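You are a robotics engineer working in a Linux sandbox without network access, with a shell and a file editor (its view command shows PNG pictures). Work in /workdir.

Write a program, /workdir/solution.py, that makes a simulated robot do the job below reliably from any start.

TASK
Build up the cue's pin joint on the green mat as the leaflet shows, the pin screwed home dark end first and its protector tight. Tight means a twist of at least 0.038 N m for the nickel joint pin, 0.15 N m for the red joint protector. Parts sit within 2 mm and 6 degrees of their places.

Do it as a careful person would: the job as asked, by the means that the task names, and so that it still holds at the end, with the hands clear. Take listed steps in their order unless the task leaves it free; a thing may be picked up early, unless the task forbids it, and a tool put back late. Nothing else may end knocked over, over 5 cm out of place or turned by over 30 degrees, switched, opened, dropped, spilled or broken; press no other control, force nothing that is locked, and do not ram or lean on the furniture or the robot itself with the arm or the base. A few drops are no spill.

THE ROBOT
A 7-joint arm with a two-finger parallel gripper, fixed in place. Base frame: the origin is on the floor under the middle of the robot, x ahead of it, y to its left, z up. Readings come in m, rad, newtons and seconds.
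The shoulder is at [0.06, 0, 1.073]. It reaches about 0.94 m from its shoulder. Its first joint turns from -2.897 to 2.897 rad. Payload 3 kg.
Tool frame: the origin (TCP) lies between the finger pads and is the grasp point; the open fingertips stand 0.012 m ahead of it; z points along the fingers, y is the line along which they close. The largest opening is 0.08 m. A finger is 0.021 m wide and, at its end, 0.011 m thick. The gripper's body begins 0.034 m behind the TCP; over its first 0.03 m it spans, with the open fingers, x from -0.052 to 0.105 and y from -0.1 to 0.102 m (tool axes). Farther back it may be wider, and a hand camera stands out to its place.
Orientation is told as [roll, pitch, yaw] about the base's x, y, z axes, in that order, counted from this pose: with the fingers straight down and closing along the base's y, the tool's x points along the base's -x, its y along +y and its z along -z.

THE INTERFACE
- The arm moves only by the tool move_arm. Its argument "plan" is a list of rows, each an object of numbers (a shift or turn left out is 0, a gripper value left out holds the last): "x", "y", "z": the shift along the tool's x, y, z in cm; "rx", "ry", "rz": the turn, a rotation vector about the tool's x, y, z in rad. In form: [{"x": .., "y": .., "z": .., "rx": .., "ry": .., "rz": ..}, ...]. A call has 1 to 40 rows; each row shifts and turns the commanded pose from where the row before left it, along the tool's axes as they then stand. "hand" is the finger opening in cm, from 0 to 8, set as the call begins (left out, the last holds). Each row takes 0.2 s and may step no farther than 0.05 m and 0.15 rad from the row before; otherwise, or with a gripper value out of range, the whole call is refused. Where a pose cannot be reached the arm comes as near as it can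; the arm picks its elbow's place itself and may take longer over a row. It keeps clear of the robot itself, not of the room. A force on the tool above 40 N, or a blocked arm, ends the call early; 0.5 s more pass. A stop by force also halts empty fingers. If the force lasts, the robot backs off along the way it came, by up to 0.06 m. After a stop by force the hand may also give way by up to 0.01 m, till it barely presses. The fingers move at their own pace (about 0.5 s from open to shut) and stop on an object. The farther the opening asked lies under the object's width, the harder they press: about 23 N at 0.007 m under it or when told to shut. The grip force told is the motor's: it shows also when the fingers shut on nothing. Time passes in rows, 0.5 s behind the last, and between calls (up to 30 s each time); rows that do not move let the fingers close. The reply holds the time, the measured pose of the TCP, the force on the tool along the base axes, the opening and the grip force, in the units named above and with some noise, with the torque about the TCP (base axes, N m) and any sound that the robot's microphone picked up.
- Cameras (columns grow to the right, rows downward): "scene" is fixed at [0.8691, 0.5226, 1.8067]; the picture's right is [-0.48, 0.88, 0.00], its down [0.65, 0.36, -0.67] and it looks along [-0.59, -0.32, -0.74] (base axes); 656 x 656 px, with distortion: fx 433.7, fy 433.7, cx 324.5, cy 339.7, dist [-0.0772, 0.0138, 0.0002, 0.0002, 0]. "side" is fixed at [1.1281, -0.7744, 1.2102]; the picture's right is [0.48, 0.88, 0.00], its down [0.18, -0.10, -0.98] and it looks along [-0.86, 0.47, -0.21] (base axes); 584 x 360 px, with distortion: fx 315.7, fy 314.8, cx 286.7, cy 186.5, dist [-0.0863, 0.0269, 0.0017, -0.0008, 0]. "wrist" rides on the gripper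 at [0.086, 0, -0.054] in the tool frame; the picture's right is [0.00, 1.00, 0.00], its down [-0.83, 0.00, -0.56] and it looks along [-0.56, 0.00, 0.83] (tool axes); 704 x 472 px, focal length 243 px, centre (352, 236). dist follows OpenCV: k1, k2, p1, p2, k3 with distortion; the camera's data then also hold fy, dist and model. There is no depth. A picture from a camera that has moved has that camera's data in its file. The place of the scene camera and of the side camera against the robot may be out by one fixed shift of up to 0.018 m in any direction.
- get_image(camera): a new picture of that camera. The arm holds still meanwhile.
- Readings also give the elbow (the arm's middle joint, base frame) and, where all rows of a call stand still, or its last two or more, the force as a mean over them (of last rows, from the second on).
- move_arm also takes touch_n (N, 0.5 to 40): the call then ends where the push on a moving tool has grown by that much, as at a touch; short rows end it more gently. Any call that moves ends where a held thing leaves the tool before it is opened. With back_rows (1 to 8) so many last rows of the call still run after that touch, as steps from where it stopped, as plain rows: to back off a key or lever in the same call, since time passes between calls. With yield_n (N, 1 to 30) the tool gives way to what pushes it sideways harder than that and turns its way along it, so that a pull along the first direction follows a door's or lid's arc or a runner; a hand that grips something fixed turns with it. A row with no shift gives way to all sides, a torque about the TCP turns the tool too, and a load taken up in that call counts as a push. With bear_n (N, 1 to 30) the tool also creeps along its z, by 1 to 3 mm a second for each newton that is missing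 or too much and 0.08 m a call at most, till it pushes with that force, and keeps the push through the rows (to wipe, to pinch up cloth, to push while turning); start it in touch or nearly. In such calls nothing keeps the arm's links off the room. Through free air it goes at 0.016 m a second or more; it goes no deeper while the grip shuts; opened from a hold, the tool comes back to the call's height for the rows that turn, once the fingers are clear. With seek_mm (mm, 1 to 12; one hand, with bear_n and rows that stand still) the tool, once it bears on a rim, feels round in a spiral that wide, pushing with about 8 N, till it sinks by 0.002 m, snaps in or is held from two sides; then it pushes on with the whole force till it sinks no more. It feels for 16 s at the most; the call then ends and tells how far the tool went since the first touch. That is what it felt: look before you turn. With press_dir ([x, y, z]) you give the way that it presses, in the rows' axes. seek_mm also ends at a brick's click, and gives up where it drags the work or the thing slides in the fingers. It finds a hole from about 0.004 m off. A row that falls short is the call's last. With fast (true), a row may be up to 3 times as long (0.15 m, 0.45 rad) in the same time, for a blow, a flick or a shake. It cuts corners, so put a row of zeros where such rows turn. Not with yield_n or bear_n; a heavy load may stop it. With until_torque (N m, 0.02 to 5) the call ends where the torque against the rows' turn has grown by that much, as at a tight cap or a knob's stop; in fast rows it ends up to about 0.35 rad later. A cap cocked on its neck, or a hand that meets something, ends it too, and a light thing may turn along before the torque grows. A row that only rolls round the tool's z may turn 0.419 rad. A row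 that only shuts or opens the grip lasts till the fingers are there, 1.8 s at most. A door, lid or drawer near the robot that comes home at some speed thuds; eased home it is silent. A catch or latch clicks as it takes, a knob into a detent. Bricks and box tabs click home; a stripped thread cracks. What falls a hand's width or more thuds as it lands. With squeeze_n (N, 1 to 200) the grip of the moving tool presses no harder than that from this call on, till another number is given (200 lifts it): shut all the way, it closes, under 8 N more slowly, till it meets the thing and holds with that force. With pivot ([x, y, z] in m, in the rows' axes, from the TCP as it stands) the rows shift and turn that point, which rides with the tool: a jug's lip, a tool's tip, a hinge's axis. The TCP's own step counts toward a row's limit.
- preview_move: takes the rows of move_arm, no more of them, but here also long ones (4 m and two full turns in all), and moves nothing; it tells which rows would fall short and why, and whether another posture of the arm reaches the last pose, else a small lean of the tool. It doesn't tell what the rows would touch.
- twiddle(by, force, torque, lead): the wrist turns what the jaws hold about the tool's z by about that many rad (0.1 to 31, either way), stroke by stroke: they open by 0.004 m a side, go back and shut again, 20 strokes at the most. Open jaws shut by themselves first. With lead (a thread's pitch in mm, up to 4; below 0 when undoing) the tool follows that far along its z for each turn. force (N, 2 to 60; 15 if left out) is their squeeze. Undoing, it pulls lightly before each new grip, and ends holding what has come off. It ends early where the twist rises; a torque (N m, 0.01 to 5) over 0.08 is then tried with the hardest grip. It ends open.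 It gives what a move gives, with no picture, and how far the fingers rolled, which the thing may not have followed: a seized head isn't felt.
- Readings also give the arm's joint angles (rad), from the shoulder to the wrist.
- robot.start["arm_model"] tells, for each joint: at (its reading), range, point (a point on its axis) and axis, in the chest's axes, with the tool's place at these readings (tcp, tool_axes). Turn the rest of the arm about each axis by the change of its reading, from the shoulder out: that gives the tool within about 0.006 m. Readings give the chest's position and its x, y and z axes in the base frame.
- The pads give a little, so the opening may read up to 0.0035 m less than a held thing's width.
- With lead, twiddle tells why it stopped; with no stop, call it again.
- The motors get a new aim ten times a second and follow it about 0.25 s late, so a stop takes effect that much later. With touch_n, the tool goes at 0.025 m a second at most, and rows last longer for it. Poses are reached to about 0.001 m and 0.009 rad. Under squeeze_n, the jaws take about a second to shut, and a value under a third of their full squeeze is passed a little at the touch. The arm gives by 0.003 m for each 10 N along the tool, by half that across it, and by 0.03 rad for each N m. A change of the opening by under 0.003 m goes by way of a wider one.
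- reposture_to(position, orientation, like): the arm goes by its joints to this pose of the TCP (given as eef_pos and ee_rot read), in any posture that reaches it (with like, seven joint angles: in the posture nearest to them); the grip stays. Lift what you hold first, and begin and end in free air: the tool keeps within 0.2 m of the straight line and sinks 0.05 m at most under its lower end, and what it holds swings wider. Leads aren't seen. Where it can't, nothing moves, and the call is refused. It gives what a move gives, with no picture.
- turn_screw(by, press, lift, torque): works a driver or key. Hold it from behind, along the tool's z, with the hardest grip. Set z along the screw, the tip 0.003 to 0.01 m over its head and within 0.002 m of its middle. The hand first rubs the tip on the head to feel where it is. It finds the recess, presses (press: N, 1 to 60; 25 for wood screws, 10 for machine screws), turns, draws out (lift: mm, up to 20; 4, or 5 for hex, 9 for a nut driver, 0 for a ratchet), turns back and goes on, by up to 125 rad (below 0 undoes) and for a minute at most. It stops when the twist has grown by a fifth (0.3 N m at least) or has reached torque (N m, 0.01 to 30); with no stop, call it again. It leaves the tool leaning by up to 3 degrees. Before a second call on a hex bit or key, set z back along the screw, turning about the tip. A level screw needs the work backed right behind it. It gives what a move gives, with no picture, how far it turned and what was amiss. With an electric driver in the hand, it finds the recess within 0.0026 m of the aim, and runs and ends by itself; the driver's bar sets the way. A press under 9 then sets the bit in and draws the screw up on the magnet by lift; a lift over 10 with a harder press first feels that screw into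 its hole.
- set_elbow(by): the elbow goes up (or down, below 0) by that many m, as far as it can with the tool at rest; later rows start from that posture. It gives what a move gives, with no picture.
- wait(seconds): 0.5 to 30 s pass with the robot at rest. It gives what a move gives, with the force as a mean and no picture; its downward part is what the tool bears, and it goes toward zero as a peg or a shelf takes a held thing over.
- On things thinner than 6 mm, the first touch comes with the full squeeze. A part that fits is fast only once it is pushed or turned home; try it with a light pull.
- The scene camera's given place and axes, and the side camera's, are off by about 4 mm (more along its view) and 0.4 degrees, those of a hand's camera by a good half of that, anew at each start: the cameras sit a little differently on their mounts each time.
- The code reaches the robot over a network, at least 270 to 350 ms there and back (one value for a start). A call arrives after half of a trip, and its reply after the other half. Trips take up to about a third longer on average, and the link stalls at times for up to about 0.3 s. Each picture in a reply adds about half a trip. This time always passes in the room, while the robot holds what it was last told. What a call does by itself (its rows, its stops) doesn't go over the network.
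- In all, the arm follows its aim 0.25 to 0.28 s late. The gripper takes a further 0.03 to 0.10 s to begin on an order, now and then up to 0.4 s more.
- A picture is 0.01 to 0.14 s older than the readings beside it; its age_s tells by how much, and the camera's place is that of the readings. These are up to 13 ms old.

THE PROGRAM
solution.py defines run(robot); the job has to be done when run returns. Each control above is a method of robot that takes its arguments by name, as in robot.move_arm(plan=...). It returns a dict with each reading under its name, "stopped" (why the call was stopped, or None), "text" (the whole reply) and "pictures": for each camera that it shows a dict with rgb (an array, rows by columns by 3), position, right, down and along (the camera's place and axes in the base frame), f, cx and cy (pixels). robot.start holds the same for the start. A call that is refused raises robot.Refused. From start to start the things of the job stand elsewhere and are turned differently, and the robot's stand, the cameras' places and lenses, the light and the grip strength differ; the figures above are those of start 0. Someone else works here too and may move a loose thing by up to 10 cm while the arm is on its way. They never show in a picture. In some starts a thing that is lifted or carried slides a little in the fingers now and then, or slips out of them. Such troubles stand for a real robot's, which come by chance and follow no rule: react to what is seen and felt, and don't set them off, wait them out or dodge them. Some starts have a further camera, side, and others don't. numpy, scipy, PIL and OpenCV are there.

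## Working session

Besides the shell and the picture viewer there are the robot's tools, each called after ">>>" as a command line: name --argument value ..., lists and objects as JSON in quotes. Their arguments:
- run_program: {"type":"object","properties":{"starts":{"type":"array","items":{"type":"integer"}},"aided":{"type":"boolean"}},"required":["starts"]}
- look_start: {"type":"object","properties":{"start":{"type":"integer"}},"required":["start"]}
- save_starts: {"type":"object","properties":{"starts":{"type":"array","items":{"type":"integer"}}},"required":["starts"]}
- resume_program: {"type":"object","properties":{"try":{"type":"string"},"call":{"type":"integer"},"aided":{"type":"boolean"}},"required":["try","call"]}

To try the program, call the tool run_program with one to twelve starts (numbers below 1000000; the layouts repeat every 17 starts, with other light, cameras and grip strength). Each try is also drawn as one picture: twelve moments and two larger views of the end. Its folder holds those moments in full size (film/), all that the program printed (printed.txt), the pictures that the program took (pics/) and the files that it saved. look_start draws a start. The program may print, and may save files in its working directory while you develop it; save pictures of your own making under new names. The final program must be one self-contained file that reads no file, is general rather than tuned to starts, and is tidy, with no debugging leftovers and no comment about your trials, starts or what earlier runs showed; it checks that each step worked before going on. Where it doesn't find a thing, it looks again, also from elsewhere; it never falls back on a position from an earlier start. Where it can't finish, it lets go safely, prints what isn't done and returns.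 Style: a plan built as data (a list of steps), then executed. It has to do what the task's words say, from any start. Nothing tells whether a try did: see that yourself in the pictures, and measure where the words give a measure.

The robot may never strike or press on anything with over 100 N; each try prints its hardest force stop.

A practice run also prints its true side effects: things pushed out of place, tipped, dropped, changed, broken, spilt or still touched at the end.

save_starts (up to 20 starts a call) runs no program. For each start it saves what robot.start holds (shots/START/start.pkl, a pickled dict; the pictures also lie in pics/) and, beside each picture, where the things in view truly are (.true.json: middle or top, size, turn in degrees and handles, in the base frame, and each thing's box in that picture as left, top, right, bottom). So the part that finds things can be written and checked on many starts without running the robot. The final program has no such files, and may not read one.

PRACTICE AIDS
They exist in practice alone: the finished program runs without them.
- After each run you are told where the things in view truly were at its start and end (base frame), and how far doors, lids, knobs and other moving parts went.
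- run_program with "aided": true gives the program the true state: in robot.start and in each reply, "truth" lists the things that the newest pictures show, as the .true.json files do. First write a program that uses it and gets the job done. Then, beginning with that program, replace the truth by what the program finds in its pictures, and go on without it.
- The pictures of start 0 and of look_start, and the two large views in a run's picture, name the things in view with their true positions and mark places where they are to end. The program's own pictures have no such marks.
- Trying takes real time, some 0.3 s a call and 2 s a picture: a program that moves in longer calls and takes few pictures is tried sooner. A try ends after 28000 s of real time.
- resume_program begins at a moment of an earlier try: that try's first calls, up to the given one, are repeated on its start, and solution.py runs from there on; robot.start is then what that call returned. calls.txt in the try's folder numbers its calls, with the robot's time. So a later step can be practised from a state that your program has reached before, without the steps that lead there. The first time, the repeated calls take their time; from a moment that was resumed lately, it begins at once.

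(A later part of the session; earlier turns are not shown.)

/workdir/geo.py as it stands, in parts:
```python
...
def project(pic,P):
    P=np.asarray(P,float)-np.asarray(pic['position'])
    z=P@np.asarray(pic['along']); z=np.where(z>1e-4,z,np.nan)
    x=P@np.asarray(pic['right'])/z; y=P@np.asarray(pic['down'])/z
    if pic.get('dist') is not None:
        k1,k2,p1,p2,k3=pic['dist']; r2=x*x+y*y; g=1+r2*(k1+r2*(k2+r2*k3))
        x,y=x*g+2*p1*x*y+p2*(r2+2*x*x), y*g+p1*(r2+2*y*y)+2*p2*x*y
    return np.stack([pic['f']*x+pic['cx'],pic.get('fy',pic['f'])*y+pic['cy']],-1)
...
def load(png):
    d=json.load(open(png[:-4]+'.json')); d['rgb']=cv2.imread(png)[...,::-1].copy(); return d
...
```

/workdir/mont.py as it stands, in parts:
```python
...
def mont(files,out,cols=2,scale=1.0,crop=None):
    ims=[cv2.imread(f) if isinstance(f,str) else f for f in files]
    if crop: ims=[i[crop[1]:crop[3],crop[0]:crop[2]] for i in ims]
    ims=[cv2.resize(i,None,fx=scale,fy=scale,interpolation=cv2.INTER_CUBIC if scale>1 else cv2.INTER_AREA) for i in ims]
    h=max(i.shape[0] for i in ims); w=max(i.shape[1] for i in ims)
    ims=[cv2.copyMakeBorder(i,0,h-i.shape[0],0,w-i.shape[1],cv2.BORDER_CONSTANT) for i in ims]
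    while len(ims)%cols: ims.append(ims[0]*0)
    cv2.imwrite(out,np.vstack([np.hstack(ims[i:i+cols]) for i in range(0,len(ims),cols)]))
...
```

>>> run_program --starts '[9,10,11,12,13,14,15,16]' --aided true

```text
start 9: the program ran to its end; ended at 61 s after 43 calls; force stops 0; side effects: none; picture: runs/010_start9/film.png
truly, at the start (base frame, m): black joint ring middle [0.136, 0.51, 0.742], turned -132.0 degrees; purple stitch ring middle [0.232, 0.664, 0.743], turned 151.0 degrees; brass joint ring middle [0.146, 0.665, 0.742], turned 147.0 degrees; cream joint collar middle [0.45, 0.667, 0.748], turned -84.0 degrees; nickel joint pin middle [0.391, 0.585, 0.788], turned -4.0 degrees; red joint protector middle [0.258, 0.507, 0.764], turned -90.0 degrees
truly, at the end (base frame, m): black joint ring middle [0.136, 0.51, 0.742], turned -132.0 degrees; purple stitch ring middle [0.232, 0.664, 0.743], turned 151.0 degrees; brass joint ring middle [0.146, 0.665, 0.742], turned 147.0 degrees; cream joint collar middle [0.45, 0.667, 0.748], turned -84.0 degrees; nickel joint pin middle [0.391, 0.585, 0.788], turned -4.0 degrees; red joint protector middle [0.258, 0.507, 0.764], turned -90.0 degrees; joint parts board middle [0.31, 0.591, 0.755], turned -4.0 degrees; blue chalk box middle [0.04, 0.628, 0.751], turned 8.0 degrees; green tip tin middle [0.04, 0.723, 0.748], turned -6.0 degrees; white mailer right inner wall middle [-0.062, 0.65, 0.741], turned to 0.0 degrees (shut 90.0, open 0.0); screw-in bumper middle [0.61, 0.733, 0.875], turned 0.0 degrees; cream butt cap middle [0.61, 0.733, 0.872], turned 0.0 degrees; red trim ring middle [0.61, 0.733, 0.858], turned 0.0 degrees; black stitch ring middle [0.61, 0.733, 0.853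], turned 0.0 degrees; cracked sleeve middle [0.61, 0.733, 0.818], turned 0.0 degrees; white mailer right wall top middle [-0.095, 0.65, 0.741], turned to 0.0 degrees (shut 90.0, open 0.0)
truly, parts that move: white mailer right inner wall turns from 90 (shut) to 0 (open) degrees: 0 at the start, 0 to 0 on the way, 0 at the end; white mailer right wall top turns from 90 (shut) to 0 (open) degrees: 0 at the start, 0 to 0 on the way, 0 at the end; white mailer right outer wall turns from 90 (shut) to 0 (open) degrees: -0 at the start, -0 to -0 on the way, -0 at the end; white mailer right front ear turns from 90 (shut) to 0 (open) degrees: -0 at the start, -0 to -0 on the way, -0 at the end; white mailer right back ear turns from 90 (shut) to 0 (open) degrees: 0 at the start, 0 to 0 on the way, 0 at the end; white mailer right lid wing turns from 90 (shut) to 0 (open) degrees: 0 at the start, 0 to 0 on the way, 0 at the end; white mailer front wall turns from 90 (shut) to 0 (open) degrees: 0 at the start, 0 to 0 on the way, 0 at the end

start 10: the program ran to its end; ended at 57 s after 43 calls; force stops 0; side effects: none; picture: runs/010_start10/film.png
truly, at the start (base frame, m): black joint ring middle [0.399, 0.508, 0.742], turned 83.0 degrees; purple stitch ring middle [0.246, 0.399, 0.743], turned -17.0 degrees; brass joint ring middle [0.535, 0.514, 0.742], turned -35.0 degrees; cream joint collar middle [0.438, 0.519, 0.748], turned 102.0 degrees; nickel joint pin middle [0.471, 0.453, 0.788], turned 0.0 degrees; red joint protector middle [0.383, 0.382, 0.764], turned -133.0 degrees; joint parts board middle [0.39, 0.453, 0.755], turned 0.0 degrees; blue chalk box middle [0.14, 0.478, 0.751], turned 8.0 degrees; screw-in bumper middle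 [0.71, 0.583, 0.875], turned 0.0 degrees; cream butt cap middle [0.71, 0.583, 0.872], turned 0.0 degrees; black stitch ring middle [0.71, 0.583, 0.853], turned 0.0 degrees; green tip tin middle [0.14, 0.573, 0.748], turned -6.0 degrees; cracked sleeve middle [0.71, 0.583, 0.818], turned 0.0 degrees
truly, at the end (base frame, m): black joint ring middle [0.399, 0.508, 0.742], turned 83.0 degrees; purple stitch ring middle [0.246, 0.399, 0.743], turned -17.0 degrees; brass joint ring middle [0.535, 0.514, 0.742], turned -35.0 degrees; cream joint collar middle [0.438, 0.519, 0.748], turned 102.0 degrees; nickel joint pin middle [0.471, 0.453, 0.788], turned 0.0 degrees; red joint protector middle [0.383, 0.382, 0.764], turned -133.0 degrees; joint parts board middle [0.39, 0.453, 0.755], turned 0.0 degrees; red trim ring middle [0.71, 0.583, 0.858], turned 0.0 degrees; black stitch ring middle [0.71, 0.583, 0.853], turned 0.0 degrees; cream butt cap middle [0.71, 0.583, 0.872], turned 0.0 degrees; screw-in bumper middle [0.71, 0.583, 0.875], turned 0.0 degrees; cracked sleeve middle [0.71, 0.583, 0.818], turned 0.0 degrees; blue chalk box middle [0.14, 0.478, 0.751], turned 8.0 degrees; sleeve middle [0.815, 0.458, 0.772], turned 0.0 degrees; green tip tin middle [0.14, 0.573, 0.748], turned -6.0 degrees; pin joint leaflet middle [0.342, 0.814, 0.873], turned 2.0 degrees
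truly, parts that move: white mailer right inner wall turns from 90 (shut) to 0 (open) degrees: 0 at the start, 0 to 0 on the way, 0 at the end; white mailer right wall top turns from 90 (shut) to 0 (open) degrees: 0 at the start, 0 to 0 on the way, 0 at the end; white mailer right outer wall turns from 90 (shut) to 0 (open) degrees: -0 at the start, -0 to -0 on the way, -0 at the end; white mailer right front ear turns from 90 (shut) to 0 (open) degrees: -0 at the start, -0 to -0 on the way, -0 at the end; white mailer right back ear turns from 90 (shut) to 0 (open) degrees: 0 at the start, 0 to 0 on the way, 0 at the end; white mailer right lid wing turns from 90 (shut) to 0 (open) degrees: 0 at the start, 0 to 0 on the way, 0 at the end; white mailer front wall turns from 90 (shut) to 0 (open) degrees: 0 at the start, 0 to 0 on the way, 0 at the end

start 11: the program ran to its end; ended at 58 s after 43 calls; force stops 0; side effects: none; picture: runs/010_start11/film.png
truly, at the start (base frame, m): black joint ring middle [0.147, 0.521, 0.742], turned -176.0 degrees; purple stitch ring middle [0.166, 0.678, 0.743], turned 95.0 degrees; brass joint ring middle [0.218, 0.548, 0.742], turned -174.0 degrees; cream joint collar middle [0.274, 0.682, 0.748], turned 35.0 degrees; nickel joint pin middle [0.321, 0.603, 0.788], turned 0.0 degrees; red joint protector middle [0.328, 0.724, 0.764], turned 166.0 degrees; blue chalk box middle [-0.01, 0.628, 0.751], turned 8.0 degrees; white mailer right front ear middle [-0.188, 0.567, 0.741], turned to -0.0 degrees (shut 90.0, open 0.0); white mailer right inner wall middle [-0.112, 0.65, 0.741], turned to 0.0 degrees (shut 90.0, open 0.0); white mailer right wall top middle [-0.145, 0.65, 0.741], turned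 to 0.0 degrees (shut 90.0, open 0.0); white mailer right outer wall middle [-0.178, 0.65, 0.741], turned to -0.0 degrees (shut 90.0, open 0.0); green tip tin middle [-0.01, 0.723, 0.748], turned -6.0 degrees; white mailer front wall middle [-0.295, 0.566, 0.741], turned to 0.0 degrees (shut 90.0, open 0.0); joint parts board middle [0.24, 0.603, 0.755], turned 0.0 degrees
truly, at the end (base frame, m): black joint ring middle [0.147, 0.521, 0.742], turned -176.0 degrees; purple stitch ring middle [0.166, 0.678, 0.743], turned 95.0 degrees; brass joint ring middle [0.218, 0.548, 0.742], turned -174.0 degrees; cream joint collar middle [0.274, 0.682, 0.748], turned 35.0 degrees; nickel joint pin middle [0.321, 0.603, 0.788], turned 0.0 degrees; red joint protector middle [0.328, 0.724, 0.764], turned 166.0 degrees; joint parts board middle [0.24, 0.603, 0.755], turned 0.0 degrees; blue chalk box middle [-0.01, 0.628, 0.751], turned 8.0 degrees; cream butt cap middle [0.56, 0.733, 0.872], turned 0.0 degrees; screw-in bumper middle [0.56, 0.733, 0.875], turned 0.0 degrees; black stitch ring middle [0.56, 0.733, 0.853], turned 0.0 degrees; cracked sleeve middle [0.56, 0.733, 0.818], turned 0.0 degrees; green tip tin middle [-0.01, 0.723, 0.748], turned -6.0 degrees; pin joint leaflet middle [0.192, 0.928, 0.873], turned -5.0 degrees; sleeve middle [0.665, 0.608, 0.772], turned 0.0 degrees; white mailer right inner wall middle [-0.112, 0.65, 0.741], turned to 0.0 degrees (shut 90.0, open 0.0)
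truly, parts that move: white mailer right front ear turns from 90 (shut) to 0 (open) degrees: -0 at the start, -0 to -0 on the way, -0 at the end; white mailer right inner wall turns from 90 (shut) to 0 (open) degrees: 0 at the start, 0 to 0 on the way, 0 at the end; white mailer right wall top turns from 90 (shut) to 0 (open) degrees: 0 at the start, 0 to 0 on the way, 0 at the end; white mailer right outer wall turns from 90 (shut) to 0 (open) degrees: -0 at the start, -0 to -0 on the way, -0 at the end; white mailer front wall turns from 90 (shut) to 0 (open) degrees: 0 at the start, 0 to 0 on the way, 0 at the end; white mailer right back ear turns from 90 (shut) to 0 (open) degrees: 0 at the start, 0 to 0 on the way, 0 at the end; white mailer right lid wing turns from 90 (shut) to 0 (open) degrees: 0 at the start, 0 to 0 on the way, 0 at the end

start 12: the program ran to its end; ended at 57 s after 43 calls; force stops 0; side effects: none; picture: runs/010_start12/film.png
truly, at the start (base frame, m): black joint ring middle [0.468, 0.431, 0.742], turned 111.0 degrees; purple stitch ring middle [0.212, 0.429, 0.743], turned 2.0 degrees; brass joint ring middle [0.42, 0.572, 0.742], turned 102.0 degrees; cream joint collar middle [0.34, 0.48, 0.758], turned 105.0 degrees; nickel joint pin middle [0.464, 0.508, 0.788], turned -1.0 degrees; red joint protector middle [0.518, 0.624, 0.764], turned -21.0 degrees; white mailer right front ear middle [-0.038, 0.467, 0.741], turned to -0.0 degrees (shut 90.0, open 0.0); white mailer right wall top middle [0.005, 0.55, 0.741], turned to 0.0 degrees (shut 90.0, open 0.0); white mailer right inner wall middle [0.038, 0.55, 0.741], turned to 0.0 degrees (shut 90.0, open 0.0); white mailer right outer wall middle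 [-0.028, 0.55, 0.741], turned to -0.0 degrees (shut 90.0, open 0.0); blue chalk box middle [0.14, 0.528, 0.751], turned 8.0 degrees; white mailer front wall middle [-0.145, 0.466, 0.741], turned to 0.0 degrees (shut 90.0, open 0.0); white mailer middle [-0.145, 0.55, 0.741], turned 0.0 degrees; white mailer right back ear middle [-0.038, 0.633, 0.741], turned to 0.0 degrees (shut 90.0, open 0.0); green tip tin middle [0.14, 0.623, 0.748], turned -6.0 degrees; white mailer back wall middle [-0.145, 0.635, 0.741], turned to -0.0 degrees (shut 90.0, open 0.0)
truly, at the end (base frame, m): black joint ring middle [0.468, 0.431, 0.742], turned 111.0 degrees; purple stitch ring middle [0.212, 0.429, 0.743], turned 2.0 degrees; brass joint ring middle [0.42, 0.572, 0.742], turned 102.0 degrees; cream joint collar middle [0.34, 0.48, 0.758], turned 105.0 degrees; nickel joint pin middle [0.464, 0.508, 0.788], turned -1.0 degrees; red joint protector middle [0.518, 0.624, 0.764], turned -21.0 degrees; joint parts board middle [0.383, 0.509, 0.755], turned -1.0 degrees; cream butt cap middle [0.71, 0.633, 0.872], turned 0.0 degrees; screw-in bumper middle [0.71, 0.633, 0.875], turned 0.0 degrees; cracked sleeve middle [0.71, 0.633, 0.818], turned 0.0 degrees; blue chalk box middle [0.14, 0.528, 0.751], turned 8.0 degrees; green tip tin middle [0.14, 0.623, 0.748], turned -6.0 degrees; sleeve middle [0.815, 0.508, 0.772], turned 0.0 degrees; pin joint leaflet middle [0.321, 0.889, 0.873], turned -18.0 degrees; white mailer right inner wall middle [0.038, 0.55, 0.741], turned to 0.0 degrees (shut 90.0, open 0.0)
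truly, parts that move: white mailer right front ear turns from 90 (shut) to 0 (open) degrees: -0 at the start, -0 to -0 on the way, -0 at the end; white mailer right wall top turns from 90 (shut) to 0 (open) degrees: 0 at the start, 0 to 0 on the way, 0 at the end; white mailer right inner wall turns from 90 (shut) to 0 (open) degrees: 0 at the start, 0 to 0 on the way, 0 at the end; white mailer right outer wall turns from 90 (shut) to 0 (open) degrees: -0 at the start, -0 to -0 on the way, -0 at the end; white mailer front wall turns from 90 (shut) to 0 (open) degrees: 0 at the start, 0 to 0 on the way, 0 at the end; white mailer right back ear turns from 90 (shut) to 0 (open) degrees: 0 at the start, 0 to 0 on the way, 0 at the end; white mailer back wall turns from 90 (shut) to 0 (open) degrees: -0 at the start, -0 to -0 on the way, -0 at the end; white mailer right lid wing turns from 90 (shut) to 0 (open) degrees: 0 at the start, 0 to 0 on the way, 0 at the end

start 13: the program ran to its end; ended at 57 s after 43 calls; force stops 0; side effects: none; picture: runs/010_start13/film.png
truly, at the start (base frame, m): black joint ring middle [0.376, 0.378, 0.742], turned 96.0 degrees; purple stitch ring middle [0.11, 0.414, 0.743], turned 123.0 degrees; brass joint ring middle [0.19, 0.465, 0.752], turned 72.0 degrees; cream joint collar middle [0.426, 0.377, 0.748], turned 132.0 degrees; nickel joint pin middle [0.371, 0.453, 0.788], turned 0.0 degrees; red joint protector middle [0.283, 0.521, 0.764], turned -42.0 degrees; blue chalk box middle [0.04, 0.478, 0.751], turned 8.0 degrees; green tip tin middle [0.04, 0.573, 0.748], turned -6.0 degrees; white mailer right inner wall middle [-0.062, 0.5, 0.741], turned to 0.0 degrees (shut 90.0, open 0.0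); white mailer right wall top middle [-0.095, 0.5, 0.741], turned to 0.0 degrees (shut 90.0, open 0.0); white mailer right outer wall middle [-0.128, 0.5, 0.741], turned to -0.0 degrees (shut 90.0, open 0.0); white mailer right front ear middle [-0.138, 0.417, 0.741], turned to -0.0 degrees (shut 90.0, open 0.0); white mailer right back ear middle [-0.138, 0.583, 0.741], turned to 0.0 degrees (shut 90.0, open 0.0); joint parts board middle [0.29, 0.453, 0.755], turned 0.0 degrees; white mailer right lid wing middle [-0.144, 0.669, 0.741], turned to 0.0 degrees (shut 90.0, open 0.0); white mailer middle [-0.245, 0.5, 0.741], turned 0.0 degrees
truly, at the end (base frame, m): black joint ring middle [0.376, 0.378, 0.742], turned 96.0 degrees; purple stitch ring middle [0.11, 0.414, 0.743], turned 123.0 degrees; brass joint ring middle [0.19, 0.465, 0.752], turned 72.0 degrees; cream joint collar middle [0.426, 0.377, 0.748], turned 132.0 degrees; nickel joint pin middle [0.371, 0.453, 0.788], turned 0.0 degrees; red joint protector middle [0.283, 0.521, 0.764], turned -42.0 degrees; joint parts board middle [0.29, 0.453, 0.755], turned 0.0 degrees; black stitch ring middle [0.61, 0.583, 0.853], turned 0.0 degrees; cream butt cap middle [0.61, 0.583, 0.872], turned 0.0 degrees; screw-in bumper middle [0.61, 0.583, 0.875], turned 0.0 degrees; cracked sleeve middle [0.61, 0.583, 0.818], turned 0.0 degrees; blue chalk box middle [0.04, 0.478, 0.751], turned 8.0 degrees; sleeve middle [0.715, 0.458, 0.772], turned 0.0 degrees; green tip tin middle [0.04, 0.573, 0.748], turned -6.0 degrees; scrap tray middle [0.75, 0.613, 0.754], turned 0.0 degrees; pin joint leaflet middle [0.217, 0.858, 0.873], turned 16.0 degrees
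truly, parts that move: white mailer right inner wall turns from 90 (shut) to 0 (open) degrees: 0 at the start, 0 to 0 on the way, 0 at the end; white mailer right wall top turns from 90 (shut) to 0 (open) degrees: 0 at the start, 0 to 0 on the way, 0 at the end; white mailer right outer wall turns from 90 (shut) to 0 (open) degrees: -0 at the start, -0 to -0 on the way, -0 at the end; white mailer right front ear turns from 90 (shut) to 0 (open) degrees: -0 at the start, -0 to -0 on the way, -0 at the end; white mailer right back ear turns from 90 (shut) to 0 (open) degrees: 0 at the start, 0 to 0 on the way, 0 at the end; white mailer right lid wing turns from 90 (shut) to 0 (open) degrees: 0 at the start, 0 to 0 on the way, 0 at the end; white mailer front wall turns from 90 (shut) to 0 (open) degrees: 0 at the start, 0 to 0 on the way, 0 at the end

start 14: the program ran to its end; ended at 56 s after 43 calls; force stops 0; side effects: none; picture: runs/010_start14/film.png
truly, at the start (base frame, m): black joint ring middle [0.038, 0.437, 0.742], turned -81.0 degrees; purple stitch ring middle [0.32, 0.419, 0.743], turned 85.0 degrees; brass joint ring middle [0.241, 0.467, 0.749], turned -141.0 degrees; cream joint collar middle [0.022, 0.417, 0.748], turned -68.0 degrees; nickel joint pin middle [0.271, 0.503, 0.788], turned 0.0 degrees; red joint protector middle [0.359, 0.581, 0.764], turned 168.0 degrees; joint parts board middle [0.19, 0.503, 0.755], turned 0.0 degrees; blue chalk box middle [-0.06, 0.528, 0.751], turned 8.0 degrees
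truly, at the end (base frame, m): black joint ring middle [0.038, 0.437, 0.742], turned -81.0 degrees; purple stitch ring middle [0.32, 0.419, 0.743], turned 85.0 degrees; brass joint ring middle [0.241, 0.467, 0.749], turned -141.0 degrees; cream joint collar middle [0.022, 0.417, 0.748], turned -68.0 degrees; nickel joint pin middle [0.271, 0.503, 0.788], turned 0.0 degrees; red joint protector middle [0.359, 0.581, 0.764], turned 168.0 degrees; joint parts board middle [0.19, 0.503, 0.755], turned 0.0 degrees; red trim ring middle [0.51, 0.633, 0.858], turned 0.0 degrees; black stitch ring middle [0.51, 0.633, 0.853], turned 0.0 degrees; cream butt cap middle [0.51, 0.633, 0.872], turned 0.0 degrees; screw-in bumper middle [0.51, 0.633, 0.875], turned 0.0 degrees; cracked sleeve middle [0.51, 0.633, 0.818], turned 0.0 degrees; blue chalk box middle [-0.06, 0.528, 0.751], turned 8.0 degrees; sleeve middle [0.615, 0.508, 0.772], turned 0.0 degrees; green tip tin middle [-0.06, 0.623, 0.748], turned -6.0 degrees; pin joint leaflet middle [0.135, 0.904, 0.873], turned 5.0 degrees
truly, parts that move: white mailer right inner wall turns from 90 (shut) to 0 (open) degrees: 0 at the start, 0 to 0 on the way, 0 at the end; white mailer right wall top turns from 90 (shut) to 0 (open) degrees: 0 at the start, 0 to 0 on the way, 0 at the end; white mailer right outer wall turns from 90 (shut) to 0 (open) degrees: -0 at the start, -0 to -0 on the way, -0 at the end; white mailer right front ear turns from 90 (shut) to 0 (open) degrees: -0 at the start, -0 to -0 on the way, -0 at the end; white mailer right back ear turns from 90 (shut) to 0 (open) degrees: 0 at the start, 0 to 0 on the way, 0 at the end; white mailer right lid wing turns from 90 (shut) to 0 (open) degrees: 0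 at the start, 0 to 0 on the way, 0 at the end; white mailer front wall turns from 90 (shut) to 0 (open) degrees: 0 at the start, 0 to 0 on the way, 0 at the end; white mailer back wall turns from 90 (shut) to 0 (open) degrees: -0 at the start, -0 to -0 on the way, -0 at the end

start 15: the program ran to its end; ended at 60 s after 43 calls; force stops 0; side effects: none; picture: runs/010_start15/film.png
truly, at the start (base frame, m): black joint ring middle [0.334, 0.483, 0.742], turned -36.0 degrees; purple stitch ring middle [0.3, 0.598, 0.748], turned 111.0 degrees; brass joint ring middle [0.158, 0.577, 0.742], turned -157.0 degrees; cream joint collar middle [0.229, 0.604, 0.752], turned -41.0 degrees; nickel joint pin middle [0.413, 0.554, 0.788], turned -2.0 degrees; red joint protector middle [0.229, 0.727, 0.764], turned 84.0 degrees
truly, at the end (base frame, m): black joint ring middle [0.334, 0.483, 0.742], turned -36.0 degrees; purple stitch ring middle [0.3, 0.598, 0.748], turned 111.0 degrees; brass joint ring middle [0.158, 0.577, 0.742], turned -157.0 degrees; cream joint collar middle [0.229, 0.604, 0.752], turned -41.0 degrees; nickel joint pin middle [0.413, 0.554, 0.788], turned -2.0 degrees; red joint protector middle [0.229, 0.727, 0.764], turned 84.0 degrees; joint parts board middle [0.332, 0.557, 0.755], turned -2.0 degrees; blue chalk box middle [0.09, 0.578, 0.751], turned 8.0 degrees; cracked sleeve middle [0.66, 0.683, 0.818], turned 0.0 degrees; green tip tin middle [0.09, 0.673, 0.748], turned -6.0 degrees; sleeve middle [0.765, 0.558, 0.772], turned 0.0 degrees; white mailer right inner wall middle [-0.012, 0.6, 0.741], turned to 0.0 degrees (shut 90.0, open 0.0)
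truly, parts that move: white mailer right inner wall turns from 90 (shut) to 0 (open) degrees: 0 at the start, 0 to 0 on the way, 0 at the end; white mailer right wall top turns from 90 (shut) to 0 (open) degrees: 0 at the start, 0 to 0 on the way, 0 at the end; white mailer right front ear turns from 90 (shut) to 0 (open) degrees: -0 at the start, -0 to -0 on the way, -0 at the end; white mailer right outer wall turns from 90 (shut) to 0 (open) degrees: -0 at the start, -0 to -0 on the way, -0 at the end; white mailer right back ear turns from 90 (shut) to 0 (open) degrees: 0 at the start, 0 to 0 on the way, 0 at the end; white mailer right lid wing turns from 90 (shut) to 0 (open) degrees: 0 at the start, 0 to 0 on the way, 0 at the end; white mailer back wall turns from 90 (shut) to 0 (open) degrees: -0 at the start, -0 to -0 on the way, -0 at the end; white mailer front wall turns from 90 (shut) to 0 (open) degrees: 0 at the start, 0 to 0 on the way, 0 at the end

start 16: the program ran to its end; ended at 61 s after 43 calls; force stops 0; side effects: none; picture: runs/010_start16/film.png
truly, at the start (base frame, m): black joint ring middle [0.732, -0.019, 0.742], turned 119.0 degrees; purple stitch ring middle [0.62, 0.296, 0.743], turned -95.0 degrees; brass joint ring middle [0.517, 0.155, 0.742], turned -60.0 degrees; cream joint collar middle [0.808, 0.086, 0.748], turned -28.0 degrees; nickel joint pin middle [0.638, 0.095, 0.788], turned -45.0 degrees; red joint protector middle [0.644, 0.35, 0.764], turned 100.0 degrees; joint parts board middle [0.581, 0.152, 0.755], turned -45.0 degrees
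truly, at the end (base frame, m): black joint ring middle [0.732, -0.019, 0.742], turned 119.0 degrees; purple stitch ring middle [0.62, 0.296, 0.743], turned -95.0 degrees; brass joint ring middle [0.517, 0.155, 0.742], turned -60.0 degrees; cream joint collar middle [0.808, 0.086, 0.748], turned -28.0 degrees; nickel joint pin middle [0.638, 0.095, 0.788], turned -45.0 degrees; red joint protector middle [0.644, 0.35, 0.764], turned 100.0 degrees; joint parts board middle [0.581, 0.152, 0.755], turned -45.0 degrees; blue chalk box middle [0.472, 0.345, 0.751], turned -37.0 degrees; black stitch ring middle [0.95, 0.016, 0.853], turned -45.0 degrees; cracked sleeve middle [0.95, 0.016, 0.818], turned -45.0 degrees; green tip tin middle [0.54, 0.412, 0.748], turned -51.0 degrees; pin joint leaflet middle [0.823, 0.444, 0.873], turned -48.0 degrees; sleeve middle [0.936, -0.146, 0.772], turned -45.0 degrees; white mailer right inner wall middle [0.416, 0.433, 0.741], turned to 0.0 degrees (shut 90.0, open 0.0); white mailer right wall top middle [0.393, 0.456, 0.741], turned to 0.0 degrees (shut 90.0, open 0.0)
truly, parts that move: white mailer right inner wall turns from 90 (shut) to 0 (open) degrees: 0 at the start, 0 to 0 on the way, 0 at the end; white mailer right wall top turns from 90 (shut) to 0 (open) degrees: 0 at the start, 0 to 0 on the way, 0 at the end; white mailer right outer wall turns from 90 (shut) to 0 (open) degrees: -0 at the start, -0 to -0 on the way, -0 at the end; white mailer right front ear turns from 90 (shut) to 0 (open) degrees: -0 at the start, -0 to -0 on the way, -0 at the end; white mailer right back ear turns from 90 (shut) to 0 (open) degrees: 0 at the start, 0 to 0 on the way, 0 at the end; white mailer right lid wing turns from 90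 (shut) to 0 (open) degrees: 0 at the start, 0 to 0 on the way, 0 at the end; white mailer back wall turns from 90 (shut) to 0 (open) degrees: -0 at the start, -0 to -0 on the way, -0 at the end; white mailer lid turns from 90 (shut) to 0 (open) degrees: -0 at the start, -0 to -0 on the way, -0 at the end
```

```bash
cd /workdir
mkdir -p data; for s in $(seq 0 16); do cp runs/0{09,10}_start$s/data.pkl data/$s.pkl 2>/dev/null; done; cat >> geo.py <<'E'
def data(s):
    d=pickle.load(open(f'/workdir/data/{s}.pkl','rb'))
    for p in d['pics'].values(): p['rgb']=cv2.imdecode(p['rgb'],1)
    return d
E
cat > /tmp/a.py <<'E'
import sys; sys.path.insert(0,'/workdir')
from geo import *; from mont import mont
names=['black joint ring','purple stitch ring','brass joint ring','cream joint collar','red joint protector','nickel joint pin']
ims=[]
for s in range(17):
    d=data(s)
    for n in names:
        for k in '01':
            p=d['pics'][n.split()[0]+k]; c=np.array(d['truth'][n]['centre'])
            u,v=project(p,c); r=34 if n[:3] not in('red','nic') else 50 if n[0]=='r' else 60
            im=cv2.getRectSubPix(p['rgb'],(2*r,2*r),(u,v)); im=cv2.resize(im,(110,110),interpolation=cv2.INTER_CUBIC)[...,::-1].copy()
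            if n[0:2]=='bl' and k=='0': cv2.putText(im,str(s),(2,14),0,0.5,(0,255,255))
            ims.append(im)
mont(ims,'v/m.png',12)
E
python3 /tmp/a.py; grep -h -c . runs/009*/log.txt | head -1; grep -l -i "short\|stopped" runs/009*/log.txt runs/010*/log.txt
```

```text
23
runs/009_start5/log.txt
runs/009_start6/log.txt
runs/009_start8/log.txt
runs/010_start11/log.txt
runs/010_start12/log.txt
runs/010_start15/log.txt
runs/010_start16/log.txt
runs/010_start9/log.txtTraceback (most recent call last):
  File "/tmp/a.py", line 6, in <module>
    d=data(s)
  File "/workdir/geo.py", line 36, in data
    d=pickle.load(open(f'/workdir/data/{s}.pkl','rb'))
                  ~~~~^^^^^^^^^^^^^^^^^^^^^^^^^^^^^^^
FileNotFoundError: [Errno 2] No such file or directory: '/workdir/data/0.pkl'
```

View /workdir/v/m.png

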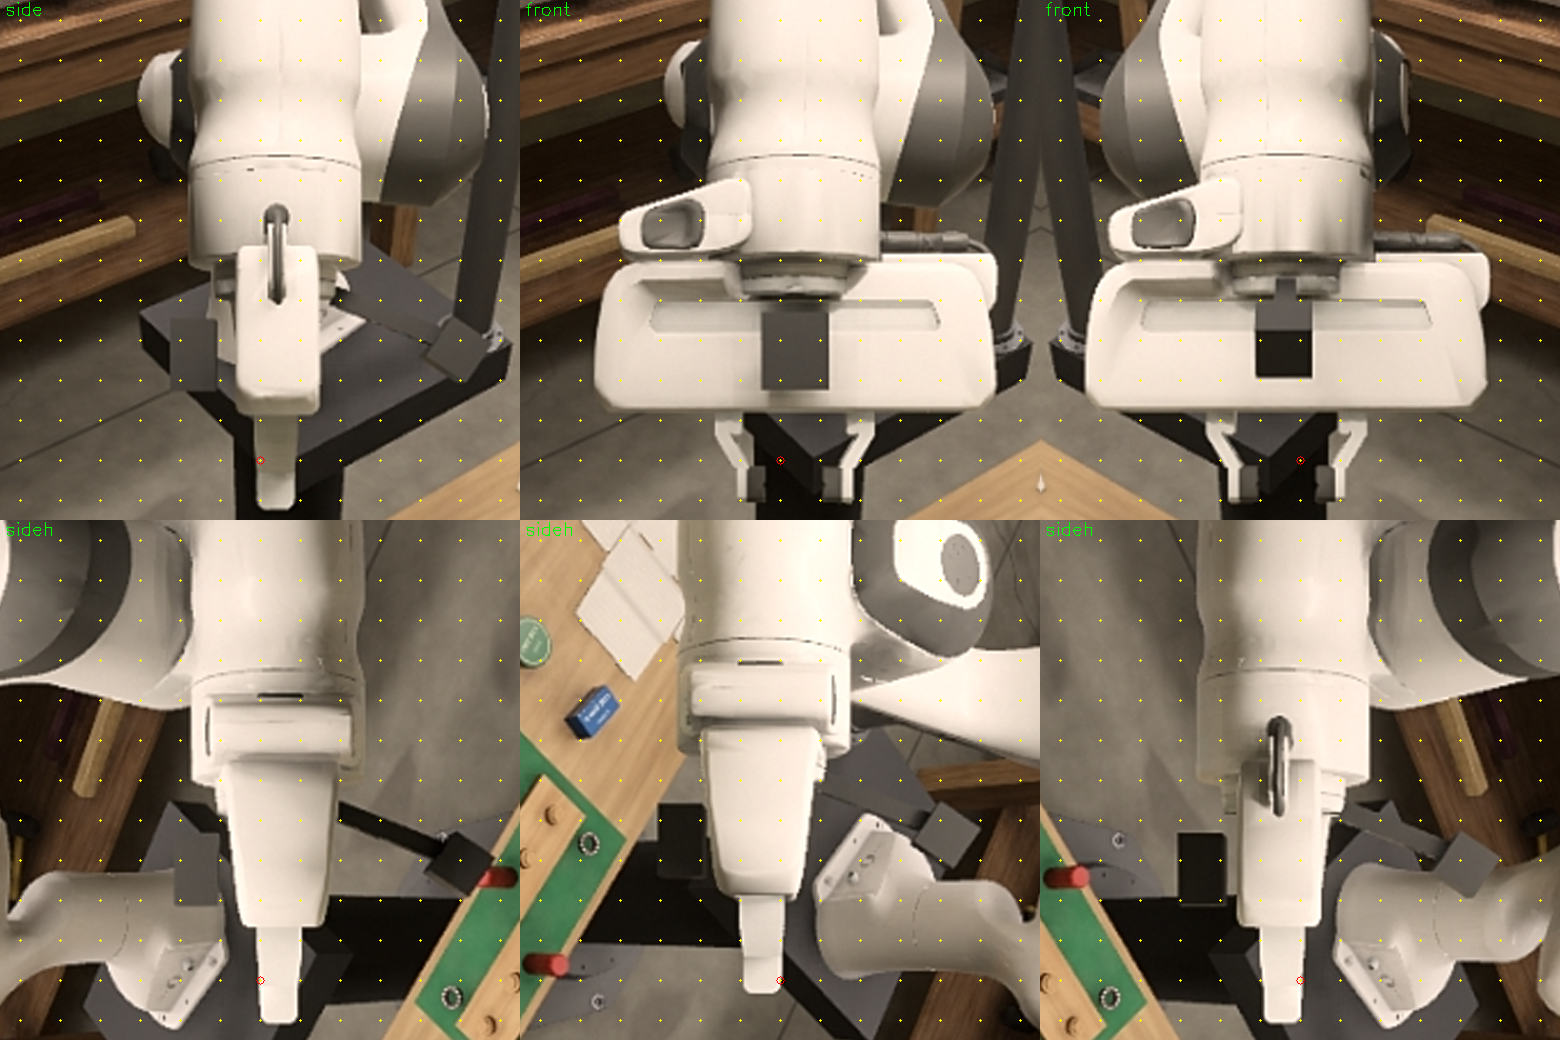

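```bash
cd /workdir; for s in $(seq 0 16); do cp runs/0*_start$s/data.pkl data/$s.pkl; done; python3 /tmp/a.py;  grep -h -i "short\|stopped" runs/009*/log.txt runs/010*/log.txt | cut -c1-330 | head -8
```

```text
go [478. 786. 861.]  -> t51 p 421.6 721.0 859.9 r -0.002 0.000 1.572 F -0.7 0.2 0.1 M 0.01 -0.04 -0.01 w 80.0 g 0 out of reach, approached as far as the arm can: row 5 (row 5: the arm is stretched; short by 0.04 m and 0.0 rad)
go [871.7 288.7 861. ]  -> t51 p 810.2 299.6 858.2 r 0.001 -0.001 0.786 F -0.2 0.8 -0.5 M 0.03 -0.01 -0.03 w 79.8 g 0 out of reach, approached as far as the arm can: row 7 (row 7: the arm is stretched; short by 0.02 m and 0.0 rad)
go [336. 777. 866.]  -> t26 p 329.4 760.7 875.7 r -0.001 -0.005 1.468 F 1.5 0.0 0.1 M -0.02 -0.02 0.00 w 80.3 g 0 out of reach, approached as far as the arm can: row 8 (row 8: the arm is stretched; short by 0.02 m and 0.105 rad)
go [456. 801. 861.]  -> t52 p 440.6 710.8 871.3 r -0.001 0.002 1.467 F 0.0 0.0 -0.6 M -0.02 0.00 0.00 w 80.3 g 0 out of reach, approached as far as the arm can: row 6 (row 6: the arm is stretched; short by 0.017 m and 0.0 rad)
go [192. 823. 866.]  -> t25 p 181.8 799.0 876.5 r -0.001 -0.008 1.438 F 0.0 -0.9 0.2 M 0.03 0.02 0.00 w 80.1 g 0 out of reach, approached as far as the arm can: row 8 (row 8: the arm is stretched; short by 0.028 m and 0.14 rad)
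go [518. 700. 861.]  -> t50 p 498.4 677.1 860.7 r 0.000 0.001 1.572 F -0.2 0.2 0.1 M 0.02 -0.01 0.00 w 79.9 g 0 out of reach, approached as far as the arm can: row 7 (row 7: the arm is stretched; short by 0.027 m and 0.0 rad)
go [286. 795. 866.]  -> t26 p 276.9 777.9 871.3 r 0.002 0.000 1.480 F 0.2 0.0 -0.1 M 0.01 0.01 -0.03 w 80.2 g 0 out of reach, approached as far as the arm can: row 8 (row 8: the arm is stretched; short by 0.018 m and 0.087 rad)
go [229. 803. 861.]  -> t51 p 222.9 790.7 867.2 r 0.001 0.000 1.478 F -0.4 0.1 0.0 M 0.01 -0.03 -0.03 w 80.2 g 0 out of reach, approached as far as the arm can: row 5 (row 5: the arm is stretched; short by 0.007 m and 0.0 rad)
```

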